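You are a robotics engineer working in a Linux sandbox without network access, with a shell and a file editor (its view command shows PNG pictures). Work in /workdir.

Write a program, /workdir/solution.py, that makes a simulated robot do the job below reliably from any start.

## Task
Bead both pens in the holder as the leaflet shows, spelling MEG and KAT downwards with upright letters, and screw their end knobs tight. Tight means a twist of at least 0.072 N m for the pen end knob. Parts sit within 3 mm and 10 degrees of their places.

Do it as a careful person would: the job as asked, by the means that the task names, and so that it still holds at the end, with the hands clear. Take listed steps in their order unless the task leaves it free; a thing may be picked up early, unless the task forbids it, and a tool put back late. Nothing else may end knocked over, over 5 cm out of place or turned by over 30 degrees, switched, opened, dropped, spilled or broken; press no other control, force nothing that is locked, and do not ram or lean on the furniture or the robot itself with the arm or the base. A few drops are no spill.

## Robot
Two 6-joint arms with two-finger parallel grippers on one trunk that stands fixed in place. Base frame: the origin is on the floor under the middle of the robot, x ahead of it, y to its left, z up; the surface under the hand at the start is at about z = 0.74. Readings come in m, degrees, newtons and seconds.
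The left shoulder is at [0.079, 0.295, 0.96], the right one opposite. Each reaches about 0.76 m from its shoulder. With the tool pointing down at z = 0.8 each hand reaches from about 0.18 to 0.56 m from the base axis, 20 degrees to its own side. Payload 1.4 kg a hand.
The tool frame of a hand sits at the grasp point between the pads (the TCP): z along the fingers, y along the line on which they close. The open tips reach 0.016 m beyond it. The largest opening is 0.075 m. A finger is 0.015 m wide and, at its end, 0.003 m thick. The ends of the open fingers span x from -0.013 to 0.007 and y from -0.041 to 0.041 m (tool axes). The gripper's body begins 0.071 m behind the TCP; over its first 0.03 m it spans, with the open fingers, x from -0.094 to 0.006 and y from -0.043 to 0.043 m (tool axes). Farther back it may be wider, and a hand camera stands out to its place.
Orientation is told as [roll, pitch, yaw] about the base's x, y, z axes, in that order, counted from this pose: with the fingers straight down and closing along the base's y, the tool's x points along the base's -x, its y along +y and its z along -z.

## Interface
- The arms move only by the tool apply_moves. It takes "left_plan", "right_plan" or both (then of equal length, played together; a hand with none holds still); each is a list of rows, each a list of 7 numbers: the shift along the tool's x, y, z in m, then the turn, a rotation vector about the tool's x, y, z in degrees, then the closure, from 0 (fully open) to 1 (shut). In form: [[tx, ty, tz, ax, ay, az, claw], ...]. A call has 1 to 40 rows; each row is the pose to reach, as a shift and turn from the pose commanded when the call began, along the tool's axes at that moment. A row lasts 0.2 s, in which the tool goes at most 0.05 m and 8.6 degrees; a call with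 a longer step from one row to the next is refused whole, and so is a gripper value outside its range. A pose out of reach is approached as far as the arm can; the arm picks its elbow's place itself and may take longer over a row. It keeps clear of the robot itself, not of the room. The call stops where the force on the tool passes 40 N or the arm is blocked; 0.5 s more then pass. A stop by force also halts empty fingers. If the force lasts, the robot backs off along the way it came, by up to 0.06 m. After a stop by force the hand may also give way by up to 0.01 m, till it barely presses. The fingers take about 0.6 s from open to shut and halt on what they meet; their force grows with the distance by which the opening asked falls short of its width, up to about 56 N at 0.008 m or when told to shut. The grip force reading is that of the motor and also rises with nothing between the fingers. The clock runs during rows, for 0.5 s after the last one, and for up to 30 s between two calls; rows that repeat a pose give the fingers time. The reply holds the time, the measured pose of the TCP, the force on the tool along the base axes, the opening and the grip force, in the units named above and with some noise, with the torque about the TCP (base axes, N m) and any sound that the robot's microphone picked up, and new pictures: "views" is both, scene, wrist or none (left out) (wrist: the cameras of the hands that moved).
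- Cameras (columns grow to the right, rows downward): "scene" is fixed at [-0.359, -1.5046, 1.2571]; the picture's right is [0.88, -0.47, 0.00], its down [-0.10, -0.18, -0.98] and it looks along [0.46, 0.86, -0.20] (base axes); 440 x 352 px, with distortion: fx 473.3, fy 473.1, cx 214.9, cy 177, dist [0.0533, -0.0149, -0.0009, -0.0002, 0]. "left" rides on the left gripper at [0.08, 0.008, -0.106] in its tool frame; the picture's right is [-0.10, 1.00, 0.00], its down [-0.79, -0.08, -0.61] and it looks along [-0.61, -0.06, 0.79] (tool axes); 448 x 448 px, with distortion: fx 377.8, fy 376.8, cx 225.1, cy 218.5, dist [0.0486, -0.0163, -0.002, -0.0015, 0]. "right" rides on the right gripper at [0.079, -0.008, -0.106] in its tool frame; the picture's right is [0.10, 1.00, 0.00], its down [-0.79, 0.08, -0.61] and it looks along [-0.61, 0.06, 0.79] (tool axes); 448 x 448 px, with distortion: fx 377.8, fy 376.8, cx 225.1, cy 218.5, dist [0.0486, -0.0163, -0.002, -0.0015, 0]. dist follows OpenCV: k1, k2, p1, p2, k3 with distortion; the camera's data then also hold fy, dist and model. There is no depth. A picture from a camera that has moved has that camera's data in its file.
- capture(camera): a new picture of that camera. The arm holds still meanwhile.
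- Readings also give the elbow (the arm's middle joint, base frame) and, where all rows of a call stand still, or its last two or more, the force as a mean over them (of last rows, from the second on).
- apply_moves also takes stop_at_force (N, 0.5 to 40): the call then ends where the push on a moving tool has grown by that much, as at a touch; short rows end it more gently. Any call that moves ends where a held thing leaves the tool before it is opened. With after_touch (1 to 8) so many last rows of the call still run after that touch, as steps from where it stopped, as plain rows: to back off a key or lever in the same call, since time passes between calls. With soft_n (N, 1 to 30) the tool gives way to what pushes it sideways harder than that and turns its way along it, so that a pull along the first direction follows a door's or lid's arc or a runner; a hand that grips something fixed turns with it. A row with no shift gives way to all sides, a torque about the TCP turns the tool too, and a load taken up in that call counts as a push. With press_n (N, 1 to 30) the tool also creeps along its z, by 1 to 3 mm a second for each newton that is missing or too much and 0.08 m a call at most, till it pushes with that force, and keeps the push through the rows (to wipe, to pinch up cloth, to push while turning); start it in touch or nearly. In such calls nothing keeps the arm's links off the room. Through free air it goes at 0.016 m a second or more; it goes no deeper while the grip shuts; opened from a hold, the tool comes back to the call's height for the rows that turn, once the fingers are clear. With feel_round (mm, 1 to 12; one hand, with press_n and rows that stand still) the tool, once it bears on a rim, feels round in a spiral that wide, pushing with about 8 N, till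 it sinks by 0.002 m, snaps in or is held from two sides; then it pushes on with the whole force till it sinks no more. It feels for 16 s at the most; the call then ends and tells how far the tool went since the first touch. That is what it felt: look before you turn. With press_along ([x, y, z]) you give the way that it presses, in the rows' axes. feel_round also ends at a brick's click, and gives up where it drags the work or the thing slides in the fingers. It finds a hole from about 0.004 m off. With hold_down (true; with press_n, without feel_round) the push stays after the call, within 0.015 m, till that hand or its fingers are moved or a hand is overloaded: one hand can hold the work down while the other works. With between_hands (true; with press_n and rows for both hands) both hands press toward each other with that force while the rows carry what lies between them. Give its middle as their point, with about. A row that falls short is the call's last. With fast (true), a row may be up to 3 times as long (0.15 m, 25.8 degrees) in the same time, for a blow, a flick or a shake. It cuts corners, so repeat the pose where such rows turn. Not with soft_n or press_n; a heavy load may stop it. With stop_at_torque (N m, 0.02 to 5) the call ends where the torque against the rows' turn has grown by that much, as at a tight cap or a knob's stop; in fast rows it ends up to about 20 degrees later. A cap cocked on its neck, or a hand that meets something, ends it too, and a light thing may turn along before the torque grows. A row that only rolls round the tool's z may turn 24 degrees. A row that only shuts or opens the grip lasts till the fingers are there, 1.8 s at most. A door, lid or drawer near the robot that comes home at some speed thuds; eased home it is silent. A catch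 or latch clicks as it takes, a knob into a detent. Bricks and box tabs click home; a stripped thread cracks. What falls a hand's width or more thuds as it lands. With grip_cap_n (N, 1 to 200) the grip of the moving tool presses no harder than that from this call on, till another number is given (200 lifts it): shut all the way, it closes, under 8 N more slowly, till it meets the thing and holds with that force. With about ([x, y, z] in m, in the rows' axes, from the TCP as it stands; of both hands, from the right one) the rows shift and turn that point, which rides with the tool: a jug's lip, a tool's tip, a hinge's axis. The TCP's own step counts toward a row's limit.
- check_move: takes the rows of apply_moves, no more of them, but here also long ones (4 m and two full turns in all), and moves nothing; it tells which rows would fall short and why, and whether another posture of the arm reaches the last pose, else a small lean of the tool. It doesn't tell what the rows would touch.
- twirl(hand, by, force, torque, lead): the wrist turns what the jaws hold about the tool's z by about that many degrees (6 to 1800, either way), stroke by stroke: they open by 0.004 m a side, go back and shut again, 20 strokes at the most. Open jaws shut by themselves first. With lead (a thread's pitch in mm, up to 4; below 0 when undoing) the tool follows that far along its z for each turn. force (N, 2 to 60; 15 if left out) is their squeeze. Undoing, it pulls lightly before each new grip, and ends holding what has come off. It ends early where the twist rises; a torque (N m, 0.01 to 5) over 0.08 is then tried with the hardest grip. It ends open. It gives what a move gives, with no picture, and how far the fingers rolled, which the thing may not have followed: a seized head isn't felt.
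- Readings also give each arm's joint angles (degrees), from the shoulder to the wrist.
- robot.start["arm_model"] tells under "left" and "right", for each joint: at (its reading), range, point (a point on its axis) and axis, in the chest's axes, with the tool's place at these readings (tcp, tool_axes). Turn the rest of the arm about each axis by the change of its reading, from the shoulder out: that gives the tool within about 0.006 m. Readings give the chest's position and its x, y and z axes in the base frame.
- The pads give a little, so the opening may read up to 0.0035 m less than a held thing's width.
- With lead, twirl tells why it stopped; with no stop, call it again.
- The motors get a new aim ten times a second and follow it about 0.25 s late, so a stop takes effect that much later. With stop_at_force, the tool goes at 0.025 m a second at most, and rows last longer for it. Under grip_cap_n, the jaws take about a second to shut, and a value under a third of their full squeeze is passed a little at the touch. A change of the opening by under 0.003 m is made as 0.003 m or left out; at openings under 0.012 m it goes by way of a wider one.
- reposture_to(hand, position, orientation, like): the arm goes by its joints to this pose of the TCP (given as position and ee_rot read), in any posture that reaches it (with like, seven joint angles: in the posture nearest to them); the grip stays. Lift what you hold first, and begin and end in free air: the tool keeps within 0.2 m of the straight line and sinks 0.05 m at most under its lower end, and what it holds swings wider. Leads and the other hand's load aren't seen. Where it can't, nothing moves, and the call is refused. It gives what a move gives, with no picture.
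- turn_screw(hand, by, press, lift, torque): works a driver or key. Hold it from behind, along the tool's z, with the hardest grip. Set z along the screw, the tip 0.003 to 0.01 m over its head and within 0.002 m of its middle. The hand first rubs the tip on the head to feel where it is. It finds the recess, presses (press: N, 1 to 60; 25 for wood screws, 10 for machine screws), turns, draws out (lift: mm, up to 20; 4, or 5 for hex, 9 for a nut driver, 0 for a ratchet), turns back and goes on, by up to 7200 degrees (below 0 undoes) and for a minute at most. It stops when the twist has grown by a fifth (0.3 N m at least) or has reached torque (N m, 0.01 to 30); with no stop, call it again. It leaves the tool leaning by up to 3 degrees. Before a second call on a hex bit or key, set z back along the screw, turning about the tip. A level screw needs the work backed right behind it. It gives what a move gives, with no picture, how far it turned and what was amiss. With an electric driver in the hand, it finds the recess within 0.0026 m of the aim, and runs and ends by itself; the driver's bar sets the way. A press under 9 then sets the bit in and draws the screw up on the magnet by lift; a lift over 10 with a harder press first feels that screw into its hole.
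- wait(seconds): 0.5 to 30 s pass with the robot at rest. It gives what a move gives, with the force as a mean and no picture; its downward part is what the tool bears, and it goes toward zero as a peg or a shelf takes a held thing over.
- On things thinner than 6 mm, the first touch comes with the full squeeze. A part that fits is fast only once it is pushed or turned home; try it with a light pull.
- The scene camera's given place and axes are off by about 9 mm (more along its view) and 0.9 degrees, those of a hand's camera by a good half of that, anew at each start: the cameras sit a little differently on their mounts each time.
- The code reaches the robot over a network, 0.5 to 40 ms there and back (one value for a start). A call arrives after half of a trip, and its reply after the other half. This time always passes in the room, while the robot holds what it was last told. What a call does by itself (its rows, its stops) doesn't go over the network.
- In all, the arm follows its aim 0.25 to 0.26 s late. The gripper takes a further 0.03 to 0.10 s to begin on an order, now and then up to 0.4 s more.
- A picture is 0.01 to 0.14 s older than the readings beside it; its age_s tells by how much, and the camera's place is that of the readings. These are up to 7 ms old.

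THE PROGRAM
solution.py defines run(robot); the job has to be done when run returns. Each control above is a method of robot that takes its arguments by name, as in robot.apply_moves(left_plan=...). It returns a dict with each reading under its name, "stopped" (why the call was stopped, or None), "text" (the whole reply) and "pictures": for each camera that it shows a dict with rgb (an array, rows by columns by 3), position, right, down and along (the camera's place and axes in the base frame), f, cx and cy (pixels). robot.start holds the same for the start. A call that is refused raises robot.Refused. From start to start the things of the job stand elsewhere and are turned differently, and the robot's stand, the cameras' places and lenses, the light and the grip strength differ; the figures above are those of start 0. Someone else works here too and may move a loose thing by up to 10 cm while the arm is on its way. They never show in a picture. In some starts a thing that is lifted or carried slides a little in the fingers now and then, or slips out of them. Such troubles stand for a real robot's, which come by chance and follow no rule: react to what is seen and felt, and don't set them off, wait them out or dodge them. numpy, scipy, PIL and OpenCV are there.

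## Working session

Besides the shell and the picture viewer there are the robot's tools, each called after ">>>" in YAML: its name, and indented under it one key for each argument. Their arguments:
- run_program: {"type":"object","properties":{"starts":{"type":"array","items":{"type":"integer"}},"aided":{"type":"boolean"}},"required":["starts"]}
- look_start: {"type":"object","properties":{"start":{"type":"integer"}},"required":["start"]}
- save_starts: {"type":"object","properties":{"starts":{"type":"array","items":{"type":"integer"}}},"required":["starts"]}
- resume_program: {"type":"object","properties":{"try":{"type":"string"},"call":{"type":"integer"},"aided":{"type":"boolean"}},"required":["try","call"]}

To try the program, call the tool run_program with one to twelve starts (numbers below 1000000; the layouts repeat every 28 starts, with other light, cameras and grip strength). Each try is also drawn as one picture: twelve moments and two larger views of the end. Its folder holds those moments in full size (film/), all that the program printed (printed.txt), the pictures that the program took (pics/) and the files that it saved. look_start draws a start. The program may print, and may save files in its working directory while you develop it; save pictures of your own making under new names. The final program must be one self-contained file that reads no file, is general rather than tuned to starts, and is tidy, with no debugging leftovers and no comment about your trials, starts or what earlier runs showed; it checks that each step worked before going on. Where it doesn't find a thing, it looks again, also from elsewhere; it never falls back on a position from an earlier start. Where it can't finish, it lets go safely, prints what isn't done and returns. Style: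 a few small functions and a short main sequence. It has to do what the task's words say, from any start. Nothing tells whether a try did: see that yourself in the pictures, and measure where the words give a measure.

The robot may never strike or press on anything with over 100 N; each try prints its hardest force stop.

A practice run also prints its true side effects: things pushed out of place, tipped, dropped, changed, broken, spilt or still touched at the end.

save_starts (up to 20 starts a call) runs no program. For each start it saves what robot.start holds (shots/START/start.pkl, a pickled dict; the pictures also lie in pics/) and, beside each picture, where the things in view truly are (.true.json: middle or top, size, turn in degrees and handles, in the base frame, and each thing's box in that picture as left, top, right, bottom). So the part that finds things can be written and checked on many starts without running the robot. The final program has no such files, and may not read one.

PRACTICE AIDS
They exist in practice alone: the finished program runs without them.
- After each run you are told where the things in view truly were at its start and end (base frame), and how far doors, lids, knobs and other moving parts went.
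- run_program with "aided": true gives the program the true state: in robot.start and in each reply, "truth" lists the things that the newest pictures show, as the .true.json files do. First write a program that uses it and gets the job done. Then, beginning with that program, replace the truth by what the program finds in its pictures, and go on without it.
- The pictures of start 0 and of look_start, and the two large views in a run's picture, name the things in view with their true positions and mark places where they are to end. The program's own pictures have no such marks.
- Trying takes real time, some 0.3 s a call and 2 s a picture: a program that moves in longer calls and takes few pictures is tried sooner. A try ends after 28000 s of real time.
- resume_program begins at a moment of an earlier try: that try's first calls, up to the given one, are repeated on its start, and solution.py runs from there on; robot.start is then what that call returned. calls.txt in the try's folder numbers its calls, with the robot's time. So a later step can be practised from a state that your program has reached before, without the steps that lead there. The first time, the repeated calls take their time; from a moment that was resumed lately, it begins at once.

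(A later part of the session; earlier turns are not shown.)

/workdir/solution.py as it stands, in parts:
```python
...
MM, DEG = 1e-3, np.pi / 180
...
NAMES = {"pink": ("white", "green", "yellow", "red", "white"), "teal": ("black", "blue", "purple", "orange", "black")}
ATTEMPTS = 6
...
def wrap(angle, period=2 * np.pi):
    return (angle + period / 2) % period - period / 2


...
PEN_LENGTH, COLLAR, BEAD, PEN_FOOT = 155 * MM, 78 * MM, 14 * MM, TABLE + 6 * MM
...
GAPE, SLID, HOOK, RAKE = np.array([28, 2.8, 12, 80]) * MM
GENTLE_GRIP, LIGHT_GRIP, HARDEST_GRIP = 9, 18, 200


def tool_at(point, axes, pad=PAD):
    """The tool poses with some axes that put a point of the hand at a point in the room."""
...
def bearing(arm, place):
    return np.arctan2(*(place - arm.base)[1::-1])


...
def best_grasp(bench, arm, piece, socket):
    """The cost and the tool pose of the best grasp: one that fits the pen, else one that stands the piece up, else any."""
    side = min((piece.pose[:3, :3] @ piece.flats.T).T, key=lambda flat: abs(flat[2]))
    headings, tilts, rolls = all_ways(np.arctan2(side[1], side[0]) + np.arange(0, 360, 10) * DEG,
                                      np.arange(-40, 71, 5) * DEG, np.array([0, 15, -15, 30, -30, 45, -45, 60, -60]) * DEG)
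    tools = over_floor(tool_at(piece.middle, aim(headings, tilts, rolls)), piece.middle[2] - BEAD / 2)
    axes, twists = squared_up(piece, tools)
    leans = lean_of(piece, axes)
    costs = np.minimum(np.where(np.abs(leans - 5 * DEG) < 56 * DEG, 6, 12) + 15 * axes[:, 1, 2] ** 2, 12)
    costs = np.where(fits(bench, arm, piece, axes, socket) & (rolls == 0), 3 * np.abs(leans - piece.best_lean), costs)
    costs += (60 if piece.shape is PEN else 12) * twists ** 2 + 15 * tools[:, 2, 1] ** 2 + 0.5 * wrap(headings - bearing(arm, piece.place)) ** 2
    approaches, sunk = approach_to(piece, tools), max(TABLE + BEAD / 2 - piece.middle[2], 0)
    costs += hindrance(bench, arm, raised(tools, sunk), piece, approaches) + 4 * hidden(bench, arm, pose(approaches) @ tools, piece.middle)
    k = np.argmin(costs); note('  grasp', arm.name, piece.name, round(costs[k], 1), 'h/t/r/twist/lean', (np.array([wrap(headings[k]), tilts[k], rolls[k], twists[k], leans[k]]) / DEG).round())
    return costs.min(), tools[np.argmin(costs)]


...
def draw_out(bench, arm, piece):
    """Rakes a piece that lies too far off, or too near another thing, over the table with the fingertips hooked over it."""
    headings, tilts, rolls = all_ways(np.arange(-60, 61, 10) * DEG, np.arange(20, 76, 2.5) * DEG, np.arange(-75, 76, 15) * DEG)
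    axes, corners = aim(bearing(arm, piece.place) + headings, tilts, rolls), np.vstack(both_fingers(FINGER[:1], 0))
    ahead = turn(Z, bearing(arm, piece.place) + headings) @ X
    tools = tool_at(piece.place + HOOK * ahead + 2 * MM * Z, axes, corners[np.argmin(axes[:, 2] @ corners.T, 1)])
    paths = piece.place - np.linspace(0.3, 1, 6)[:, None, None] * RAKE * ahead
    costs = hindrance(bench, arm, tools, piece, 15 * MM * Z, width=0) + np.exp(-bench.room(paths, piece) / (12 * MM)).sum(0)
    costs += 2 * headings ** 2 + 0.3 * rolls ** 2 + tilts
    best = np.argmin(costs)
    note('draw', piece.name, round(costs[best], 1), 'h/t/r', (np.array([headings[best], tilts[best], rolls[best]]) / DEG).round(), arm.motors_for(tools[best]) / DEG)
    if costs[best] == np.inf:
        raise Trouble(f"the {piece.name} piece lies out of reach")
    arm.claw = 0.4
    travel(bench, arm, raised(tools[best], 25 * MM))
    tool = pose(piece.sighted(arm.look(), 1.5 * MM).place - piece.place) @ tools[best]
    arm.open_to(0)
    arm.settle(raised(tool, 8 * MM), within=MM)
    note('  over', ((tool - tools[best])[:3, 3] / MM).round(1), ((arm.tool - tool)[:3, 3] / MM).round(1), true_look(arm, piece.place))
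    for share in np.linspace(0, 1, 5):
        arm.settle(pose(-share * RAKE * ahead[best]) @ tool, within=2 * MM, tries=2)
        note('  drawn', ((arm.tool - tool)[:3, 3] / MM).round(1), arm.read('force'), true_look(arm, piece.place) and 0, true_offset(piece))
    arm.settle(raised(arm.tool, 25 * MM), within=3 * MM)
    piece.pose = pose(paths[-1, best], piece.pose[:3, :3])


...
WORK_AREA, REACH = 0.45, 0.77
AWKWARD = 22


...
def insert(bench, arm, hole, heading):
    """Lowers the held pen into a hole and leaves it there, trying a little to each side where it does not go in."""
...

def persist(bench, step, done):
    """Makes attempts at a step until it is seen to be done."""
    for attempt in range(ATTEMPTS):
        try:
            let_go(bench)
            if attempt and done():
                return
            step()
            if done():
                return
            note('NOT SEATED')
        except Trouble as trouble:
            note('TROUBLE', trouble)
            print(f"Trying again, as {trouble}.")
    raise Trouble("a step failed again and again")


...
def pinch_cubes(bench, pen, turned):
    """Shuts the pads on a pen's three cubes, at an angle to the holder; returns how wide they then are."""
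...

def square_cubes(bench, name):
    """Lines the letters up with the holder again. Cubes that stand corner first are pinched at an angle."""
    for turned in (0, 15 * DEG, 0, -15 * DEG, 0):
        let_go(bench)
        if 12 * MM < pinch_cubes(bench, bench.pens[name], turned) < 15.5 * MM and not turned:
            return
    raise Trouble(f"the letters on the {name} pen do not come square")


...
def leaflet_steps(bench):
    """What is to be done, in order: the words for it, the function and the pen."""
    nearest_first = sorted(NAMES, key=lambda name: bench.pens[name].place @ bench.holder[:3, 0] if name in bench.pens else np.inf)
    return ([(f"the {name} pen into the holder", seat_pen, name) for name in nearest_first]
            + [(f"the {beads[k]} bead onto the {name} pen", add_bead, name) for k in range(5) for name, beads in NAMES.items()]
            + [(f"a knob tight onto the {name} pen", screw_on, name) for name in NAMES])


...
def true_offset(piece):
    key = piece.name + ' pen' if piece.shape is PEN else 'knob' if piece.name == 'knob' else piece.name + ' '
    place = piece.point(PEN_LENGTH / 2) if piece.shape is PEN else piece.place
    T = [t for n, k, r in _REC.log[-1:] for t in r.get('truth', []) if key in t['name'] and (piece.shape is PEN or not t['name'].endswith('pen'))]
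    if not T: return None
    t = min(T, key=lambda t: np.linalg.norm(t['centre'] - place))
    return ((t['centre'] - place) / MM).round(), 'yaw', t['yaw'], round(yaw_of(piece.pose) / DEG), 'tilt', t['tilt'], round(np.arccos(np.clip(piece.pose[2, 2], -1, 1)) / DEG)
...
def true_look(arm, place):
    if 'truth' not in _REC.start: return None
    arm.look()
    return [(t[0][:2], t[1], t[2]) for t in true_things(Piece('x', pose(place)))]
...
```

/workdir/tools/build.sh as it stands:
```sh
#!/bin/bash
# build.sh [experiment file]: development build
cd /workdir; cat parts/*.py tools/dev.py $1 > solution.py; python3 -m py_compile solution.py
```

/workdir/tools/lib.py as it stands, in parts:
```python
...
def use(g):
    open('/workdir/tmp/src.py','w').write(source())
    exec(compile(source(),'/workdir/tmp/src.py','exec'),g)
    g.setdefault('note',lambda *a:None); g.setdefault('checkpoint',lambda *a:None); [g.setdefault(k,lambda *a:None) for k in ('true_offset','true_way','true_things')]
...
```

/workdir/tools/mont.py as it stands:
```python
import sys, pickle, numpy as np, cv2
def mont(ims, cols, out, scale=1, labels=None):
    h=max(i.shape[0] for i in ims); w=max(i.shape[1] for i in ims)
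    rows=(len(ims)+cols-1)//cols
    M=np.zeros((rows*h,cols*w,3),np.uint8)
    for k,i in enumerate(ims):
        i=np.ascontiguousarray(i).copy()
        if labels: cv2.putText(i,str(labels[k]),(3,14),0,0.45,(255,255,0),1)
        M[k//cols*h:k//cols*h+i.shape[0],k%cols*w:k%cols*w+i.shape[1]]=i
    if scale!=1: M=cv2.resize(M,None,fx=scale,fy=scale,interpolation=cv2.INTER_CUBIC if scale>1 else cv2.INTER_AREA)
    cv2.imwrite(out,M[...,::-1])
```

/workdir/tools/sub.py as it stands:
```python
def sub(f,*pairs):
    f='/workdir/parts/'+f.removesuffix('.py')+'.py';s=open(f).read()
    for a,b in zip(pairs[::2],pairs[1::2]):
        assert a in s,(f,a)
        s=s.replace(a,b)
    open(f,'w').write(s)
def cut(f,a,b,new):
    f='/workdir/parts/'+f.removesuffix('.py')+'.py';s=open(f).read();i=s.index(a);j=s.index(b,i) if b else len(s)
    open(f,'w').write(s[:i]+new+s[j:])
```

```bash
cd /workdir; cat > tools/ed.py <<'E'
from sub import *
sub('65_grasp','15 * tools[:, 2, 1] ** 2 + 0.5 * wrap(headings - bearing(arm, piece.place)) ** 2\n','0.5 * wrap(headings - bearing(arm, piece.place)) ** 2\n    costs += 15 * tools[:, 2, 1] ** 2 + AWKWARD * (np.abs(tools[:, 2, 1]) > 0.55)\n')
sub('65_grasp','GENTLE_GRIP, LIGHT_GRIP, HARDEST_GRIP = 9, 18, 200\n','GENTLE_GRIP, LIGHT_GRIP, HARDEST_GRIP = 9, 18, 200\n# The cost from which a grasp is not tried.\nAWKWARD = 22\n')
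sub('68_fetch','AWKWARD = 22\n','')
sub('65_grasp',", true_look(arm, piece.place) and 0, true_offset(piece))",")")
cut('70_pens','def persist(','        try:','''def persist(bench, step, done, check_first=False):
    """Makes attempts at a step until it is seen to be done."""
    for attempt in range(ATTEMPTS):
''')
sub('70_pens','if attempt and done():','if (attempt or check_first) and done():')
cut('80_knob','def square_cubes(','','''def square_cubes(bench, name):
    """Lines the letters up with the holder; a cube that stands corner first shows by its width, and is first pinched askew."""
    pen = bench.pens[name]
    persist(bench, lambda: pinch_cubes(bench, pen, 20 * DEG), lambda: abs(pinch_cubes(bench, pen, 0) - BEAD) < 2 * MM, check_first=True)


''')
sub('90_main','''screw_on, name) for name in NAMES])''','''screw_on, name) for name in NAMES]
            + [(f"the letters on the {name} pen square", square_cubes, name) for name in NAMES])''')
E
cd tools && python ed.py; cd ..; tools/build.sh; cp -r parts tmp/parts_ctx9
python -m pyflakes solution.py 2>/dev/null | head; python - <<'E'
import sys; sys.path.insert(0,'/workdir/tools')
from lib import *
use(globals()); print('ok')
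E
```

```text
ok
```

```bash
free -m; cat /sys/fs/cgroup/memory.max /sys/fs/cgroup/memory.peak 2>/dev/null; grep -h "^real" /workdir/runs/029_*/printed.txt
```

```text
               total        used        free      shared  buff/cache   available
Mem:            3984         364        2808          13        1065        3619
Swap:              0           0           0
real 4713 s; 324 MB; pictures 330
real 4644 s; 322 MB; pictures 324
real 4906 s; 322 MB; pictures 322
real 875 s; 382 MB; pictures 91
real 4881 s; 323 MB; pictures 341
real 4638 s; 324 MB; pictures 326
real 4579 s; 323 MB; pictures 337
real 3474 s; 322 MB; pictures 435
```

>>> run_program:
  starts: [37,123,46,49,107,108,109,110,96]
  aided: true

```text
start 37: the program ran to its end; ended at 2606 s after 1354 calls; force stops 0; side effects: none; picture: runs/032_start37/film.png
truly, at the start (base frame, m): pink pen middle [0.269, 0.578, 0.823], turned -24.0 degrees; white round bead middle [0.372, 0.18, 0.747], turned 119.0 degrees; green letter bead middle [0.498, 0.071, 0.747], turned 116.0 degrees; yellow letter bead middle [0.605, 0.173, 0.747], turned -159.0 degrees; red letter bead middle [0.599, 0.288, 0.747], turned 150.0 degrees; white round bead middle [0.64, 0.267, 0.747], turned -142.0 degrees; teal pen middle [0.239, 0.516, 0.823], turned -24.0 degrees; black round bead middle [0.508, 0.251, 0.755], turned 37.0 degrees; blue letter bead middle [0.324, 0.199, 0.747], turned 9.0 degrees; purple letter bead middle [0.551, 0.397, 0.747], turned -135.0 degrees; orange letter bead middle [0.448, 0.126, 0.747], turned -27.0 degrees; black round bead middle [0.446, 0.346, 0.747], turned -62.0 degrees; pen end knob middle [0.425, 0.216, 0.756], turned 135.0 degrees; pen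 end knob middle [0.482, 0.139, 0.756], turned -104.0 degrees; pen rack middle [0.255, 0.546, 0.76], turned -24.0 degrees; teal round bead middle [0.479, 0.216, 0.755], turned 135.0 degrees
truly, at the end (base frame, m): pink pen middle [0.329, 0.386, 0.823], turned -44.0 degrees; white round bead middle [0.328, 0.387, 0.831], turned -153.0 degrees; green letter bead middle [0.328, 0.387, 0.845], turned -134.0 degrees; yellow letter bead middle [0.328, 0.387, 0.859], turned -46.0 degrees; red letter bead middle [0.328, 0.387, 0.873], turned -138.0 degrees; white round bead middle [0.328, 0.388, 0.887], turned -100.0 degrees; teal pen middle [0.385, 0.328, 0.823], turned 16.0 degrees; black round bead middle [0.385, 0.328, 0.887], turned 75.0 degrees; blue letter bead middle [0.386, 0.329, 0.845], turned 135.0 degrees; purple letter bead middle [0.386, 0.329, 0.859], turned -136.0 degrees; orange letter bead middle [0.385, 0.329, 0.873], turned -46.0 degrees; black round bead middle [0.385, 0.329, 0.831], turned 63.0 degrees; pen end knob middle [0.328, 0.387, 0.901], turned 127.0 degrees; pen end knob middle [0.385, 0.328, 0.901], turned -116.0 degrees; pen rack middle [0.255, 0.548, 0.76], turned -24.0 degrees; teal round bead middle [0.479, 0.216, 0.755], turned 135.0 degrees
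real 4798 s; 407 MB; pictures 396

start 123: the program ran to its end; ended at 2581 s after 1229 calls; force stops 0; side effects: none; picture: runs/032_start123/film.png
truly, at the start (base frame, m): pink pen middle [0.567, 0.341, 0.823], turned -97.0 degrees; white round bead middle [0.404, 0.156, 0.747], turned 26.0 degrees; green letter bead middle [0.412, -0.068, 0.747], turned -100.0 degrees; yellow letter bead middle [0.499, -0.164, 0.747], turned 107.0 degrees; red letter bead middle [0.468, 0.086, 0.747], turned 4.0 degrees; white round bead middle [0.758, -0.046, 0.747], turned 16.0 degrees; teal pen middle [0.499, 0.352, 0.823], turned -97.0 degrees; black round bead middle [0.676, 0.026, 0.747], turned -32.0 degrees; blue letter bead middle [0.443, -0.03, 0.747], turned 58.0 degrees; purple letter bead middle [0.665, 0.239, 0.747], turned 87.0 degrees; orange letter bead middle [0.614, -0.161, 0.747], turned -63.0 degrees; black round bead middle [0.63, -0.004, 0.755], turned 99.0 degrees; pen end knob middle [0.492, 0.045, 0.748], turned 13.0 degrees; pen end knob middle [0.503, -0.112, 0.756], turned 90.0 degrees; pen rack middle [0.532, 0.345, 0.76], turned -97.0 degrees; brown leather cuff middle [0.58, -0.312, 0.759], turned 0.0 degrees
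truly, at the end (base frame, m): pink pen middle [0.555, 0.19, 0.823], turned -90.0 degrees; white round bead middle [0.555, 0.191, 0.831], turned 57.0 degrees; green letter bead middle [0.555, 0.191, 0.845], turned -84.0 degrees; yellow letter bead middle [0.555, 0.191, 0.859], turned -174.0 degrees; red letter bead middle [0.555, 0.191, 0.873], turned 6.0 degrees; white round bead middle [0.758, -0.046, 0.747], turned 16.0 degrees; teal pen middle [0.555, 0.11, 0.823], turned -90.0 degrees; black round bead middle [0.555, 0.11, 0.831], turned -24.0 degrees; blue letter bead middle [0.555, 0.11, 0.845], turned 96.0 degrees; purple letter bead middle [0.555, 0.11, 0.859], turned 96.0 degrees; orange letter bead middle [0.555, 0.11, 0.873], turned 6.0 degrees; black round bead middle [0.324, -0.111, 0.747], turned 141.0 degrees; pen end knob middle [0.492, 0.045, 0.748], turned 13.0 degrees; pen end knob middle [0.505, -0.11, 0.756], turned 91.0 degrees; pen rack middle [0.532, 0.347, 0.76], turned -98.0 degrees
Trying again, as no white piece was found within reach.
Trying again, as no white piece was found within reach.
Trying again, as no white piece was found within reach.
Trying again, as no white piece was found within reach.
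Trying again, as no white piece was found within reach.
Trying again, as no white piece was found within reach.
Stopping, as a step failed again and again. Not done: the white bead onto the pink pen; the black bead onto the teal pen; a knob tight onto the pink pen; a knob tight onto the teal pen; the letters on the pink pen square; the letters on the teal pen square.
real 3819 s; 324 MB; pictures 513

start 46: the program ran to its end; ended at 2306 s after 1293 calls; force stops 0; side effects: none; picture: runs/032_start46/film.png
truly, at the start (base frame, m): pink pen middle [0.614, 0.294, 0.823], turned -79.0 degrees; white round bead middle [0.582, 0.092, 0.747], turned 83.0 degrees; green letter bead middle [0.575, -0.208, 0.747], turned -11.0 degrees; yellow letter bead middle [0.379, -0.198, 0.747], turned -164.0 degrees; red letter bead middle [0.403, 0.04, 0.747], turned -138.0 degrees; white round bead middle [0.375, -0.236, 0.747], turned 121.0 degrees; teal pen middle [0.545, 0.284, 0.823], turned -79.0 degrees; black round bead middle [0.658, -0.036, 0.747], turned 107.0 degrees; blue letter bead middle [0.443, -0.105, 0.755], turned -81.0 degrees; purple letter bead middle [0.439, 0.051, 0.747], turned 128.0 degrees; orange letter bead middle [0.476, -0.237, 0.747], turned 96.0 degrees; black round bead middle [0.432, 0.114, 0.747], turned 176.0 degrees; pen end knob middle [0.565, 0.034, 0.748], turned -84.0 degrees; pen end knob middle [0.44, -0.161, 0.756], turned 11.0 degrees; teal round bead middle [0.491, -0.086, 0.755], turned 90.0 degrees; bead peg board middle [0.51, -0.105, 0.746], turned -90.0 degrees
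truly, at the end (base frame, m): pink pen middle [0.505, 0.14, 0.823], turned -87.0 degrees; white round bead middle [0.503, 0.14, 0.887], turned 148.0 degrees; green letter bead middle [0.504, 0.14, 0.845], turned 180.0 degrees; yellow letter bead middle [0.504, 0.14, 0.859], turned -92.0 degrees; red letter bead middle [0.504, 0.14, 0.873], turned -93.0 degrees; white round bead middle [0.504, 0.139, 0.831], turned -157.0 degrees; teal pen middle [0.504, 0.059, 0.823], turned -90.0 degrees; black round bead middle [0.504, 0.059, 0.887], turned 77.0 degrees; blue letter bead middle [0.504, 0.059, 0.845], turned 0.0 degrees; purple letter bead middle [0.504, 0.059, 0.859], turned 90.0 degrees; orange letter bead middle [0.504, 0.059, 0.873], turned 90.0 degrees; black round bead middle [0.504, 0.059, 0.831], turned -170.0 degrees; pen end knob middle [0.504, 0.058, 0.901], turned 126.0 degrees; pen end knob middle [0.504, 0.139, 0.901], turned 34.0 degrees
real 4636 s; 322 MB; pictures 339

start 49: the program ran to its end; ended at 2482 s after 1535 calls; force stops 0; side effects: none; picture: runs/032_start49/film.png
truly, at the start (base frame, m): pink pen middle [0.547, 0.267, 0.823], turned -73.0 degrees; white round bead middle [0.468, 0.165, 0.747], turned 119.0 degrees; green letter bead middle [0.454, -0.261, 0.747], turned -174.0 degrees; yellow letter bead middle [0.389, -0.094, 0.747], turned 150.0 degrees; red letter bead middle [0.426, 0.022, 0.747], turned 113.0 degrees; white round bead middle [0.635, -0.215, 0.747], turned 90.0 degrees; teal pen middle [0.48, 0.249, 0.823], turned -73.0 degrees; black round bead middle [0.338, -0.002, 0.747], turned -110.0 degrees; blue letter bead middle [0.398, -0.237, 0.747], turned -45.0 degrees; purple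 letter bead middle [0.57, 0.011, 0.747], turned -43.0 degrees; orange letter bead middle [0.333, -0.152, 0.747], turned 129.0 degrees; black round bead middle [0.623, 0.13, 0.747], turned -123.0 degrees; pen end knob middle [0.397, 0.07, 0.748], turned -68.0 degrees; pen end knob middle [0.453, -0.212, 0.756], turned 90.0 degrees; pen rack middle [0.514, 0.257, 0.76], turned -73.0 degrees; teal round bead middle [0.491, -0.136, 0.755], turned 90.0 degrees
truly, at the end (base frame, m): pink pen middle [0.505, 0.091, 0.823], turned -90.0 degrees; white round bead middle [0.505, 0.091, 0.831], turned 108.0 degrees; green letter bead middle [0.506, 0.091, 0.845], turned -180.0 degrees; yellow letter bead middle [0.506, 0.092, 0.859], turned 179.0 degrees; red letter bead middle [0.506, 0.092, 0.873], turned 177.0 degrees; white round bead middle [0.506, 0.092, 0.887], turned 63.0 degrees; teal pen middle [0.506, 0.009, 0.823], turned -90.0 degrees; black round bead middle [0.507, 0.007, 0.887], turned -75.0 degrees; blue letter bead middle [0.506, 0.008, 0.845], turned -94.0 degrees; purple letter bead middle [0.506, 0.007, 0.859], turned -125.0 degrees; orange letter bead middle [0.507, 0.008, 0.873], turned 169.0 degrees; black round bead middle [0.506, 0.009, 0.831], turned -114.0 degrees; pen end knob middle [0.506, 0.092, 0.901], turned -99.0 degrees; pen end knob middle [0.507, 0.007, 0.901], turned 3.0 degrees; pen rack middle [0.514, 0.257, 0.76], turned -73.0 degrees; black leather cuff middle [0.53, -0.328, 0.759], turned 0.0 degrees
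Stopping, as a step failed again and again. Not done: the letters on the teal pen square.
real 4890 s; 322 MB; pictures 382

start 107: the program ran to its end; ended at 2703 s after 1616 calls; force stops 0; side effects: none; picture: runs/032_start107/film.png
truly, at the start (base frame, m): pink pen middle [0.534, 0.185, 0.823], turned -85.0 degrees; white round bead middle [0.453, 0.102, 0.747], turned 71.0 degrees; green letter bead middle [0.353, -0.309, 0.747], turned -114.0 degrees; yellow letter bead middle [0.627, -0.196, 0.747], turned 103.0 degrees; red letter bead middle [0.579, -0.035, 0.747], turned 42.0 degrees; white round bead middle [0.349, -0.191, 0.747], turned -78.0 degrees; teal pen middle [0.465, 0.182, 0.823], turned -85.0 degrees; black round bead middle [0.674, 0.038, 0.747], turned 6.0 degrees; blue letter bead middle [0.476, -0.328, 0.747], turned 7.0 degrees; purple letter bead middle [0.372, -0.11, 0.747], turned -80.0 degrees; orange letter bead middle [0.692, -0.227, 0.747], turned -92.0 degrees; black round bead middle [0.329, -0.138, 0.747], turned -138.0 degrees; pen end knob middle [0.354, 0.019, 0.748], turned -19.0 degrees; pen end knob middle [0.453, -0.262, 0.756], turned 90.0 degrees; pen rack middle [0.499, 0.182, 0.76], turned -85.0 degrees; teal round bead middle [0.491, -0.186, 0.755], turned 90.0 degrees
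truly, at the end (base frame, m): pink pen middle [0.505, 0.041, 0.823], turned -90.0 degrees; white round bead middle [0.505, 0.041, 0.831], turned 132.0 degrees; green letter bead middle [0.505, 0.041, 0.845], turned -84.0 degrees; yellow letter bead middle [0.505, 0.042, 0.859], turned 88.0 degrees; red letter bead middle [0.505, 0.042, 0.873], turned -5.0 degrees; white round bead middle [0.505, 0.042, 0.887], turned -108.0 degrees; teal pen middle [0.505, -0.04, 0.823], turned -145.0 degrees; black round bead middle [0.504, -0.04, 0.887], turned -65.0 degrees; blue letter bead middle [0.505, -0.04, 0.845], turned 0.0 degrees; purple letter bead middle [0.505, -0.04, 0.859], turned -91.0 degrees; orange letter bead middle [0.504, -0.04, 0.873], turned -91.0 degrees; black round bead middle [0.504, -0.04, 0.831], turned -165.0 degrees; pen end knob middle [0.504, 0.043, 0.901], turned -163.0 degrees; pen end knob middle [0.505, -0.04, 0.901], turned 30.0 degrees; teal round bead middle [0.491, -0.186, 0.755], turned 90.0 degrees
Trying again, as the black piece is not in the fingers.
Trying again, as the orange piece is no longer where it was.
Trying again, as no white piece was found within reach.
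real 5268 s; 324 MB; pictures 409

start 108: the program ran to its end; ended at 2433 s after 1134 calls; force stops 0; side effects: none; picture: runs/032_start108/film.png
truly, at the start (base frame, m): pink pen middle [0.566, 0.234, 0.823], turned -104.0 degrees; white round bead middle [0.65, 0.054, 0.747], turned 168.0 degrees; green letter bead middle [0.383, -0.148, 0.747], turned 127.0 degrees; yellow letter bead middle [0.276, -0.082, 0.747], turned 65.0 degrees; red letter bead middle [0.578, 0.107, 0.747], turned -63.0 degrees; white round bead middle [0.353, -0.289, 0.747], turned -150.0 degrees; teal pen middle [0.5, 0.253, 0.823], turned -104.0 degrees; black round bead middle [0.443, -0.055, 0.747], turned -31.0 degrees; blue letter bead middle [0.618, -0.236, 0.747], turned 164.0 degrees; purple letter bead middle [0.414, 0.052, 0.747], turned -158.0 degrees; orange letter bead middle [0.743, -0.158, 0.747], turned -100.0 degrees; black round bead middle [0.48, 0.169, 0.747], turned -173.0 degrees; pen end knob middle [0.349, -0.001, 0.748], turned 118.0 degrees; pen end knob middle [0.453, -0.212, 0.756], turned 90.0 degrees; pen rack middle [0.532, 0.242, 0.76], turned -104.0 degrees; brown leather cuff middle [0.53, -0.412, 0.759], turned 0.0 degrees
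truly, at the end (base frame, m): pink pen middle [0.504, 0.091, 0.823], turned -90.0 degrees; white round bead middle [0.504, 0.091, 0.831], turned -146.0 degrees; green letter bead middle [0.503, 0.091, 0.845], turned -173.0 degrees; yellow letter bead middle [0.503, 0.091, 0.859], turned -173.0 degrees; red letter bead middle [0.502, 0.091, 0.873], turned 7.0 degrees; white round bead middle [0.353, -0.289, 0.747], turned -150.0 degrees; teal pen middle [0.506, 0.01, 0.823], turned -90.0 degrees; black round bead middle [0.507, 0.011, 0.831], turned -112.0 degrees; blue letter bead middle [0.507, 0.011, 0.845], turned -173.0 degrees; purple letter bead middle [0.508, 0.011, 0.859], turned -173.0 degrees; orange letter bead middle [0.508, 0.011, 0.873], turned -83.0 degrees; black round bead middle [0.48, 0.169, 0.747], turned -173.0 degrees; pen end knob middle [0.349, -0.001, 0.748], turned 118.0 degrees; pen end knob middle [0.453, -0.212, 0.756], turned 90.0 degrees; black leather cuff middle [0.53, -0.328, 0.759], turned 0.0 degrees; beige leather cuff middle [0.53, -0.37, 0.759], turned 0.0 degrees
Trying again, as no white piece was found within reach.
Trying again, as no white piece was found within reach.
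Trying again, as no white piece was found within reach.
Trying again, as no white piece was found within reach.
Trying again, as no white piece was found within reach.
Trying again, as no white piece was found within reach.
Stopping, as a step failed again and again. Not done: the white bead onto the pink pen; the black bead onto the teal pen; a knob tight onto the pink pen; a knob tight onto the teal pen; the letters on the pink pen square; the letters on the teal pen square.
real 3651 s; 328 MB; pictures 476

start 109: the program ran to its end; ended at 2390 s after 1404 calls; force stops 1, the hardest at 40 N; side effects: none; picture: runs/032_start109/film.png
truly, at the start (base frame, m): pink pen middle [0.589, 0.379, 0.823], turned -60.0 degrees; white round bead middle [0.621, 0.064, 0.747], turned 88.0 degrees; green letter bead middle [0.713, -0.106, 0.747], turned -113.0 degrees; yellow letter bead middle [0.355, -0.036, 0.747], turned 36.0 degrees; red letter bead middle [0.463, 0.187, 0.747], turned 123.0 degrees; white round bead middle [0.485, -0.07, 0.756], turned 37.0 degrees; teal pen middle [0.527, 0.347, 0.823], turned -60.0 degrees; black round bead middle [0.409, 0.1, 0.747], turned 93.0 degrees; blue letter bead middle [0.387, -0.139, 0.747], turned -98.0 degrees; purple letter bead middle [0.486, 0.268, 0.747], turned -128.0 degrees; orange letter bead middle [0.653, -0.025, 0.747], turned -111.0 degrees; black round bead middle [0.472, 0.137, 0.747], turned -103.0 degrees; pen end knob middle [0.49, 0.012, 0.756], turned 87.0 degrees; pen end knob middle [0.484, -0.101, 0.756], turned 87.0 degrees; brown leather cuff middle [0.58, -0.312, 0.759], turned 0.0 degrees; beige leather cuff middle [0.58, -0.27, 0.759], turned 0.0 degrees
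truly, at the end (base frame, m): pink pen middle [0.555, 0.189, 0.823], turned -88.0 degrees; white round bead middle [0.556, 0.188, 0.887], turned 123.0 degrees; green letter bead middle [0.555, 0.189, 0.845], turned -1.0 degrees; yellow letter bead middle [0.555, 0.189, 0.859], turned 88.0 degrees; red letter bead middle [0.556, 0.189, 0.873], turned 176.0 degrees; white round bead middle [0.555, 0.189, 0.831], turned 106.0 degrees; teal pen middle [0.554, 0.109, 0.823], turned -91.0 degrees; black round bead middle [0.553, 0.108, 0.887], turned 65.0 degrees; blue letter bead middle [0.554, 0.108, 0.845], turned -90.0 degrees; purple letter bead middle [0.554, 0.108, 0.859], turned -90.0 degrees; orange letter bead middle [0.554, 0.108, 0.873], turned -93.0 degrees; black round bead middle [0.554, 0.108, 0.831], turned -91.0 degrees; pen end knob middle [0.556, 0.189, 0.901], turned 38.0 degrees; pen end knob middle [0.553, 0.107, 0.901], turned 75.0 degrees
Trying again, as the green piece is not in the fingers.
real 4686 s; 324 MB; pictures 358

start 110: the program ran to its end; ended at 2445 s after 1385 calls; force stops 0; side effects: none; picture: runs/032_start110/film.png
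truly, at the start (base frame, m): pink pen middle [0.475, 0.236, 0.823], turned -76.0 degrees; white round bead middle [0.395, 0.097, 0.747], turned 168.0 degrees; green letter bead middle [0.574, -0.228, 0.747], turned 120.0 degrees; yellow letter bead middle [0.626, -0.211, 0.747], turned 150.0 degrees; red letter bead middle [0.587, 0.105, 0.747], turned -96.0 degrees; white round bead middle [0.4, -0.089, 0.747], turned -29.0 degrees; teal pen middle [0.408, 0.222, 0.823], turned -76.0 degrees; black round bead middle [0.594, 0.217, 0.747], turned 76.0 degrees; blue letter bead middle [0.459, -0.218, 0.747], turned 147.0 degrees; purple letter bead middle [0.566, 0.17, 0.747], turned 124.0 degrees; orange letter bead middle [0.504, -0.187, 0.747], turned 167.0 degrees; black round bead middle [0.607, 0.064, 0.747], turned -86.0 degrees; pen end knob middle [0.473, -0.043, 0.756], turned 94.0 degrees; pen end knob middle [0.481, -0.157, 0.756], turned 94.0 degrees; pen rack middle [0.441, 0.228, 0.76], turned -76.0 degrees; brown leather cuff middle [0.53, -0.362, 0.759], turned 0.0 degrees
truly, at the end (base frame, m): pink pen middle [0.506, 0.14, 0.823], turned -91.0 degrees; white round bead middle [0.506, 0.139, 0.831], turned -163.0 degrees; green letter bead middle [0.506, 0.139, 0.845], turned -89.0 degrees; yellow letter bead middle [0.506, 0.139, 0.859], turned -91.0 degrees; red letter bead middle [0.506, 0.139, 0.873], turned -92.0 degrees; white round bead middle [0.506, 0.139, 0.887], turned 41.0 degrees; teal pen middle [0.504, 0.059, 0.823], turned -150.0 degrees; black round bead middle [0.504, 0.058, 0.887], turned 102.0 degrees; blue letter bead middle [0.504, 0.058, 0.845], turned 180.0 degrees; purple letter bead middle [0.504, 0.058, 0.859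], turned 180.0 degrees; orange letter bead middle [0.504, 0.058, 0.873], turned -91.0 degrees; black round bead middle [0.504, 0.058, 0.831], turned -24.0 degrees; pen end knob middle [0.507, 0.14, 0.901], turned 85.0 degrees; pen end knob middle [0.504, 0.057, 0.901], turned 0.0 degrees; pen rack middle [0.442, 0.228, 0.76], turned -76.0 degrees
real 4783 s; 324 MB; pictures 373

start 96: the program ran to its end; ended at 1944 s after 1148 calls; force stops 0; side effects: none; picture: runs/032_start96/film.png
truly, at the start (base frame, m): pink pen middle [0.649, 0.188, 0.823], turned -81.0 degrees; white round bead middle [0.421, -0.01, 0.747], turned -68.0 degrees; green letter bead middle [0.35, -0.149, 0.747], turned 104.0 degrees; yellow letter bead middle [0.496, -0.265, 0.747], turned 132.0 degrees; red letter bead middle [0.603, 0.035, 0.747], turned -54.0 degrees; white round bead middle [0.335, -0.19, 0.747], turned 46.0 degrees; teal pen middle [0.58, 0.18, 0.823], turned -81.0 degrees; black round bead middle [0.321, -0.053, 0.747], turned 44.0 degrees; blue letter bead middle [0.572, -0.264, 0.747], turned 75.0 degrees; purple letter bead middle [0.62, 0.081, 0.747], turned -48.0 degrees; orange letter bead middle [0.423, -0.127, 0.747], turned -150.0 degrees; black round bead middle [0.449, 0.064, 0.747], turned 6.0 degrees; pen end knob middle [0.37, 0.043, 0.748], turned -132.0 degrees; pen end knob middle [0.495, -0.158, 0.756], turned -87.0 degrees; teal round bead middle [0.524, -0.121, 0.755], turned 91.0 degrees; bead peg board middle [0.543, -0.139, 0.746], turned -89.0 degrees
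truly, at the end (base frame, m): pink pen middle [0.505, 0.09, 0.823], turned -93.0 degrees; white round bead middle [0.505, 0.09, 0.831], turned -29.0 degrees; green letter bead middle [0.505, 0.09, 0.845], turned -179.0 degrees; yellow letter bead middle [0.505, 0.09, 0.859], turned 90.0 degrees; red letter bead middle [0.505, 0.09, 0.873], turned -1.0 degrees; white round bead middle [0.505, 0.09, 0.887], turned 105.0 degrees; teal pen middle [0.505, 0.009, 0.823], turned -88.0 degrees; black round bead middle [0.506, 0.008, 0.887], turned 91.0 degrees; blue letter bead middle [0.506, 0.009, 0.845], turned 90.0 degrees; purple letter bead middle [0.506, 0.008, 0.859], turned -1.0 degrees; orange letter bead middle [0.506, 0.008, 0.873], turned 177.0 degrees; black round bead middle [0.506, 0.009, 0.831], turned 6.0 degrees; pen end knob middle [0.505, 0.09, 0.901], turned -151.0 degrees; pen end knob middle [0.506, 0.008, 0.901], turned -169.0 degrees; black leather cuff middle [0.53, -0.328, 0.759], turned 0.0 degrees
real 3879 s; 323 MB; pictures 277
```

```bash
cd /workdir; F='s/array(//; s/  */ /g; s/'"'"'//g; s/\.0)/)/g; s/\[ /[/g; s/yaw, //; s/tilt, //'; grep "\] twist\|pinch\|STEP the letters\|NOT SEAT\|measure left\|measure right" runs/032_start49/notes.txt | sed "$F" | sed 's/, 0\.[0-9]*,//g' | cut -c1-150 | tail -42 | head -30; for s in 37 46 107 109 110 96; do echo == $s; grep "pinch 200\|\] twist 200\|twist 0 " runs/032_start$s/notes.txt | awk '{printf "%s %s; ", $2,$4}'; echo; done
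```

```text
[1359] pinched [(te -90), (bl -114), (bl -95), (pu -125), (or 169), (bl -75), (pe 3)]
[1359] NOT SEATED
[1366] measure left [4.7 -6. -3.2] 0.34 true ([-2., 2., 3.]), -90.0, 0, 2, 1)
[1378] pinch 9 0.0189 [(te -90), (bl -114), (bl -94), (pu -125), (or 169), (bl -75), (pe 3)]
[1380] pinch 200 0.0182 [(te -90), (bl -114), (bl -94), (pu -125), (or 169), (bl -75), (pe 3)]
[1383] pinched [(te -90), (bl -114), (bl -94), (pu -125), (or 169), (bl -75), (pe 3)]
[1389] measure left [6.4 -2.8 -3.8] 0.35 true ([-4., 1., 3.]), -90.0, 0, 1, 0)
[1400] pinch 9 0.0186 [(te -90), (bl -114), (bl -94), (pu -125), (or 169), (bl -75), (pe 3)]
[1402] pinch 200 0.0182 [(te -90), (bl -114), (bl -94), (pu -125), (or 169), (bl -75), (pe 3)]
[1405] pinched [(te -90), (bl -114), (bl -95), (pu -125), (or 169), (bl -75), (pe 3)]
[1411] measure left [5.3 -4.7 -3.8] 0.34 true ([-3., 1., 3.]), -90.0, 0, 1, 1)
[1423] pinch 9 0.0189 [(te -90), (bl -114), (bl -94), (pu -125), (or 169), (bl -75), (pe 3)]
[1425] pinch 200 0.0182 [(te -90), (bl -114), (bl -94), (pu -125), (or 169), (bl -75), (pe 3)]
[1428] pinched [(te -90), (bl -114), (bl -94), (pu -125), (or 169), (bl -75), (pe 3)]
[1428] NOT SEATED
[1435] measure left [5.5 -6. -3.8] 0.34 true ([-3., 2., 3.]), -90.0, 0, 2, 1)
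[1444] pinch 9 0.0186 [(te -90), (bl -114), (bl -94), (pu -125), (or 169), (bl -75), (pe 3)]
[1446] pinch 200 0.0182 [(te -90), (bl -114), (bl -94), (pu -125), (or 169), (bl -75), (pe 3)]
[1449] pinched [(te -90), (bl -114), (bl -94), (pu -125), (or 169), (bl -75), (pe 3)]
[1455] measure left [5.3 -5.2 -3.6] 0.35 true ([-3., 1., 3.]), -90.0, 0, 2, 1)
[1461] pinch 9 0.0186 [(te -90), (bl -114), (bl -94), (pu -125), (or 169), (bl -75), (pe 3)]
[1463] pinch 200 0.0182 [(te -90), (bl -114), (bl -94), (pu -125), (or 169), (bl -75), (pe 3)]
[1466] pinched [(te -90), (bl -114), (bl -94), (pu -125), (or 169), (bl -75), (pe 3)]
[1472] measure left [5.4 -6. -3.6] 0.35 true ([-3., 2., 3.]), -90.0, 0, 2, 1)
[1477] pinch 9 0.0189 [(te -90), (bl -114), (bl -94), (pu -125), (or 169), (bl -75), (pe 3)]
[1479] pinch 200 0.0182 [(te -90), (bl -114), (bl -94), (pu -125), (or 169), (bl -75), (pe 3)]
[1482] pinched [(te -90), (bl -114), (bl -94), (pu -125), (or 169), (bl -75), (pe 3)]
[1482] NOT SEATED
[1489] measure left [5.1 -5.2 -3.5] 0.36 true ([-3., 1., 3.]), -90.0, 0, 2, 1)
[1496] pinch 9 0.0189 [(te -90), (bl -114), (bl -94), (pu -125), (or 169), (bl -75), (pe 3)]
== 37
twist 0.028; twist 0.141; twist 0.134; twist 0.148; twist -0.002; twist 0.135; twist 0.111; twist 0.118; pinch 0.0136; pinch 0.0134; 
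== 46
twist 0.022; twist 0.172; twist 0.175; twist 0.161; twist 0.032; twist 0.146; twist 0.158; twist 0.179; pinch 0.0136; pinch 0.0136; 
== 107
twist 0.026; twist 0.153; twist 0.126; twist 0.075; twist 0.179; twist 0.159; twist 0.199; twist 0.015; twist 0.145; twist 0.126; twist 0.109; pinch 0.0139; pinch 0.0134; 
== 109
twist 0.019; twist 0.188; twist 0.129; twist 0.149; twist 0.016; twist 0.139; twist 0.121; twist 0.091; pinch 0.0136; pinch 0.0133; 
== 110
twist 0.028; twist 0.167; twist 0.164; twist 0.171; twist 0.028; twist 0.128; twist 0.116; twist 0.178; pinch 0.0133; pinch 0.0137; 
== 96
twist 0.022; twist 0.171; twist 0.174; twist 0.158; twist 0.02; twist 0.134; twist 0.162; twist 0.148; pinch 0.0134; pinch 0.0136; 
```

```bash
cd /workdir; F='s/array(//; s/  */ /g; s/'"'"'//g; s/\.0)/)/g; s/\[ /[/g; s/yaw, //; s/tilt, //'; echo 108; grep "\] piece" runs/032_start108/notes.txt | sed "$F" | grep "\[0.3[3-7][0-9]* -0.2[6-9]\|\[0.3[3-7][0-9]* -0.3[01]"; n=$(grep -n "STEP the white" runs/032_start108/notes.txt | tail -1 | cut -d: -f1); tail -n +$n runs/032_start108/notes.txt | grep "\] examine\|TROUBLE" | sed "$F" | cut -c1-130 | head -14; echo 123;  grep "\] piece" runs/032_start123/notes.txt | sed "$F" | grep "\[0.7[4-7][0-9]* -0.0[3-6]"; n=$(grep -n "STEP the white" runs/032_start123/notes.txt | tail -1 | cut -d: -f1); tail -n +$n runs/032_start123/notes.txt | grep "\] examine\|TROUBLE" | sed "$F" | cut -c1-130 | head -14; echo 107;  grep "\] examine\|TROUBLE" runs/032_start107/notes.txt | sed "$F" | cut -c1-130 | grep -B8 -A4 "no white"
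```

```text
108
[64] piece knob [0.3363 -0.2907 0.745 ] up 0.0 0.52
[594] piece knob [0.337 -0.2896 0.7457] up 0.0 0.52
[793] piece knob [0.3371 -0.2906 0.7452] up 0.0 0.5
[898] piece knob [0.3362 -0.2899 0.746 ] up 0.0 0.52
[1003] piece knob [0.3359 -0.2896 0.7437] up 0.0 0.57
[1102] piece knob [0.3362 -0.291 0.7442] up 0.0 0.52
[505] examine white -> knob [0.3433 -0.0029 0.7469] [2.1 -2.3 0.2] up 1.0 0.61 true ([6., 2., 1.]), 118.0, -1, 0, 0)
[512] examine black -> black [0.4772 0.1666 0.7444] [1.7 -0.8 -0.4] up 1.0 0.62 true ([3., 2., 3.]), -173.0, 24, 0, 0)
[519] examine knob -> knob [0.4455 -0.214 0.7541] [1.8 -0.7 0.4] up 1.0 0.58 true ([7., 2., 2.]), 90.0, 13, 0, 0)
[525] examine knob -> knob [0.3453 -0.2908 0.7436] [9.1 -0.1 -1.4] up 0.0 0.24 true ([108., 79., 12.]), 90.0, -120, 0, 90)
[531] examine knob -> knob [0.4137 -0.3341 0.7471] [-3.8 -0.5 -0.4] up 0.0 0.13 true ([39., 122., 9.]), 90.0, -137, 0, 90)
[600] examine black -> black [0.4773 0.1668 0.7444] [1.3 -1.6 -0. ] up 1.0 0.63 true ([3., 2., 3.]), -173.0, 25, 0, 0)
[606] examine knob -> knob [0.3431 -0.0016 0.7465] [1.8 -0.2 1.4] up 1.0 0.57 true ([6., 1., 1.]), 118.0, 0, 0, 0)
[613] examine knob -> knob [0.4458 -0.2137 0.7539] [1.2 -0.5 -0.1] up 1.0 0.57 true ([7., 2., 2.]), 90.0, 9, 0, 0)
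[619] examine knob -> knob [0.3426 -0.2912 0.7451] [5.6 -1.6 -0.7] up 1.0 0.15 true ([110., 79., 11.]), 90.0, 0, 0, 0)
[625] examine knob -> knob [0.4141 -0.3312 0.7469] [8. 2.8 0.7] up 0.0 0.15 true ([39., 119., 9.]), 90.0, 174, 0, 90)
[631] examine knob -> knob [0.4934 -0.4812 0.7434] [1.7 -2.7 -3.4] up 0.0 0.34 true ([-40., 269., 13.]), 90.0, 177, 0, 90)
[631] TROUBLE no white piece was found within reach
[705] examine white -> knob [0.3447 -0.0022 0.7463] [2.6 -0. 0.7] up 1.0 0.62 true ([4., 1., 2.]), 118.0, -7, 0, 0)
[711] examine white -> knob [0.4454 -0.2141 0.7543] [-0.5 -1. 5.8] up 1.0 0.59 true ([8., 2., 2.]), 90.0, 12, 0, 0)
123
[64] piece white [0.7568 -0.0509 0.748 ] up 0.0 0.58
[613] piece white [0.7571 -0.0515 0.748 ] up 1.0 0.64
[712] piece knob [0.7605 -0.05 0.747 ] up 0.0 0.84
[817] piece white [0.7583 -0.0505 0.747 ] up 0.1 0.58
[953] piece white [0.7577 -0.0514 0.7479] up 1.0 0.63
[1059] piece knob [0.7593 -0.0513 0.7473] up 0.0 0.82
[1158] piece white [0.759 -0.0499 0.7469] up 1.0 0.6
[538] examine white -> knob [0.7565 -0.0517 0.7477] [-0.3 -0.8 -0.2] up 0.0 0.74 true ([-251., -58., 8.]), 91.0, -88, 0, 90)
[544] examine pink -> pink [0.6168 -0.0749 0.7536] [1.9 3.7 -0.8] up 1.0 0.8 true ([2., 4., 1.]), -89.0, 0, 0, 0)
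[550] examine knob -> knob [0.4996 -0.1154 0.7559] [5.6 1.6 2.3] up 1.0 0.62 true ([5., 5., 0.]), 91.0, 14, 0, 0)
[619] examine white -> knob [0.7571 -0.0506 0.7473] [0.1 1. -0.7] up 0.0 0.73 true ([-252., -59., 9.]), 91.0, -88, 0, 90)
[625] examine black -> knob [0.4883 0.0399 0.7463] [4.3 -2. 3. ] up 1.0 0.5 true ([4., 5., 2.]), 13.0, 7, 0, 0)
[631] examine pink -> pink [0.6162 -0.0745 0.7538] [-0.5 0.3 -0.6] up 1.0 0.8 true ([3., 4., 1.]), -89.0, 0, 0, 0)
[637] examine knob -> knob [0.5001 -0.1152 0.7556] [1.3 -0.7 0.7] up 1.0 0.64 true ([5., 5., 0.]), 91.0, 2, 0, 0)
[644] examine black -> black [0.3193 -0.1131 0.7484] [-1.3 0.7 2.8] up 1.0 0.73 true ([5., 2., -1.]), 141.0, 5, 0, 0)
[644] TROUBLE no white piece was found within reach
[718] examine white -> knob [0.4999 -0.1156 0.7559] [3.4 -0.7 4.3] up 1.0 0.65 true ([5., 6., 0.]), 91.0, 13, 0, 0)
[724] examine black -> knob [0.4885 0.0395 0.7462] [4.6 -2.5 3.8] up 1.0 0.5 true ([3., 6., 2.]), 13.0, -4, 0, 0)
[730] examine teal -> teal [0.5387 -0.0391 0.7543] [0.2 -0.7 -1.1] up 1.0 0.76 true ([3., 5., 1.]), 91.0, -6, 0, 0)
[736] examine pink -> pink [0.6169 -0.0745 0.7534] [0.7 0.4 -1.3] up 1.0 0.79 true ([2., 3., 2.]), -89.0, 0, 0, 0)
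[742] examine knob -> knob [0.7552 -0.0491 0.7474] [-5.3 1. 0.4] up 0.0 0.7 true ([-250., -61., 9.]), 91.0, 135, 0, 90)
107
[634] examine orange -> orange [0.7193 -0.2243 0.7419] [0.1 -0.2 0.2] up 1.0 0.84 true ([-27., -3., 5.]), -92.0, -4, 0, 0)
[674] examine white -> knob [0.3648 -0.1881 0.7458] [-2.5 0.4 -1.4] up 0.0 0.24 true ([88., -74., 10.]), 90.0, 87, 0, 90)
[680] examine white -> knob [0.4694 -0.2477 0.7552] [-1.4 12. 0.4] up 1.0 0.36 true ([-16., -14., 1.]), 90.0, 2, 0, 0)
[686] examine knob -> knob [0.3799 0.0205 0.7404] [9.3 -1.5 -6.3] up 1.0 0.52 true ([-26., -2., 8.]), -19.0, -4, 0, 0)
[693] examine orange -> orange [0.6502 -0.4221 0.749 ] [-3.7 1.9 2.2] up 0.0 0.3 true ([-144., 382., 124.]), -82.0, 17, 0, 90)
[762] examine white -> knob [0.3652 -0.188 0.7453] [-2.2 0.9 -2.4] up 0.0 0.22 true ([88., -74., 11.]), 90.0, 89, 0, 90)
[768] examine white -> knob [0.4799 -0.2572 0.748 ] [9.4 2.8 -7.4] up 1.0 0.69 true ([-27., -5., 8.]), 90.0, -4, 0, 0)
[774] examine knob -> knob [0.3658 0.0145 0.7467] [-6.4 -5.9 3.2] up 1.0 0.27 true ([-12., 4., 1.]), -19.0, 8, 0, 0)
[774] TROUBLE no white piece was found within reach
[848] examine white -> knob [0.375 0.026 0.7481] [3. 5.6 2.3] up 1.0 0.61 true ([-21., -7., -0.]), -19.0, 4, 0, 0)
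[854] examine white -> white [0.3718 -0.1859 0.7449] [2.1 2.9 0.4] up 1.0 0.77 true ([-23., -5., 2.]), -78.0, -10, 0, 0)
[900] examine black -> black [0.6737 0.0646 0.7412] [3.5 -0.2 -4.7] up 1.0 0.65 true ([-27., -3., 6.]), 45.0, 6, 0, 0)
[925] examine black -> black [0.2866 0.0911 0.7477] [-7.6 10. 0.2] up 1.0 0.74 true ([-21., -8., -1.]), 11.0, 2, 0, 0)
```

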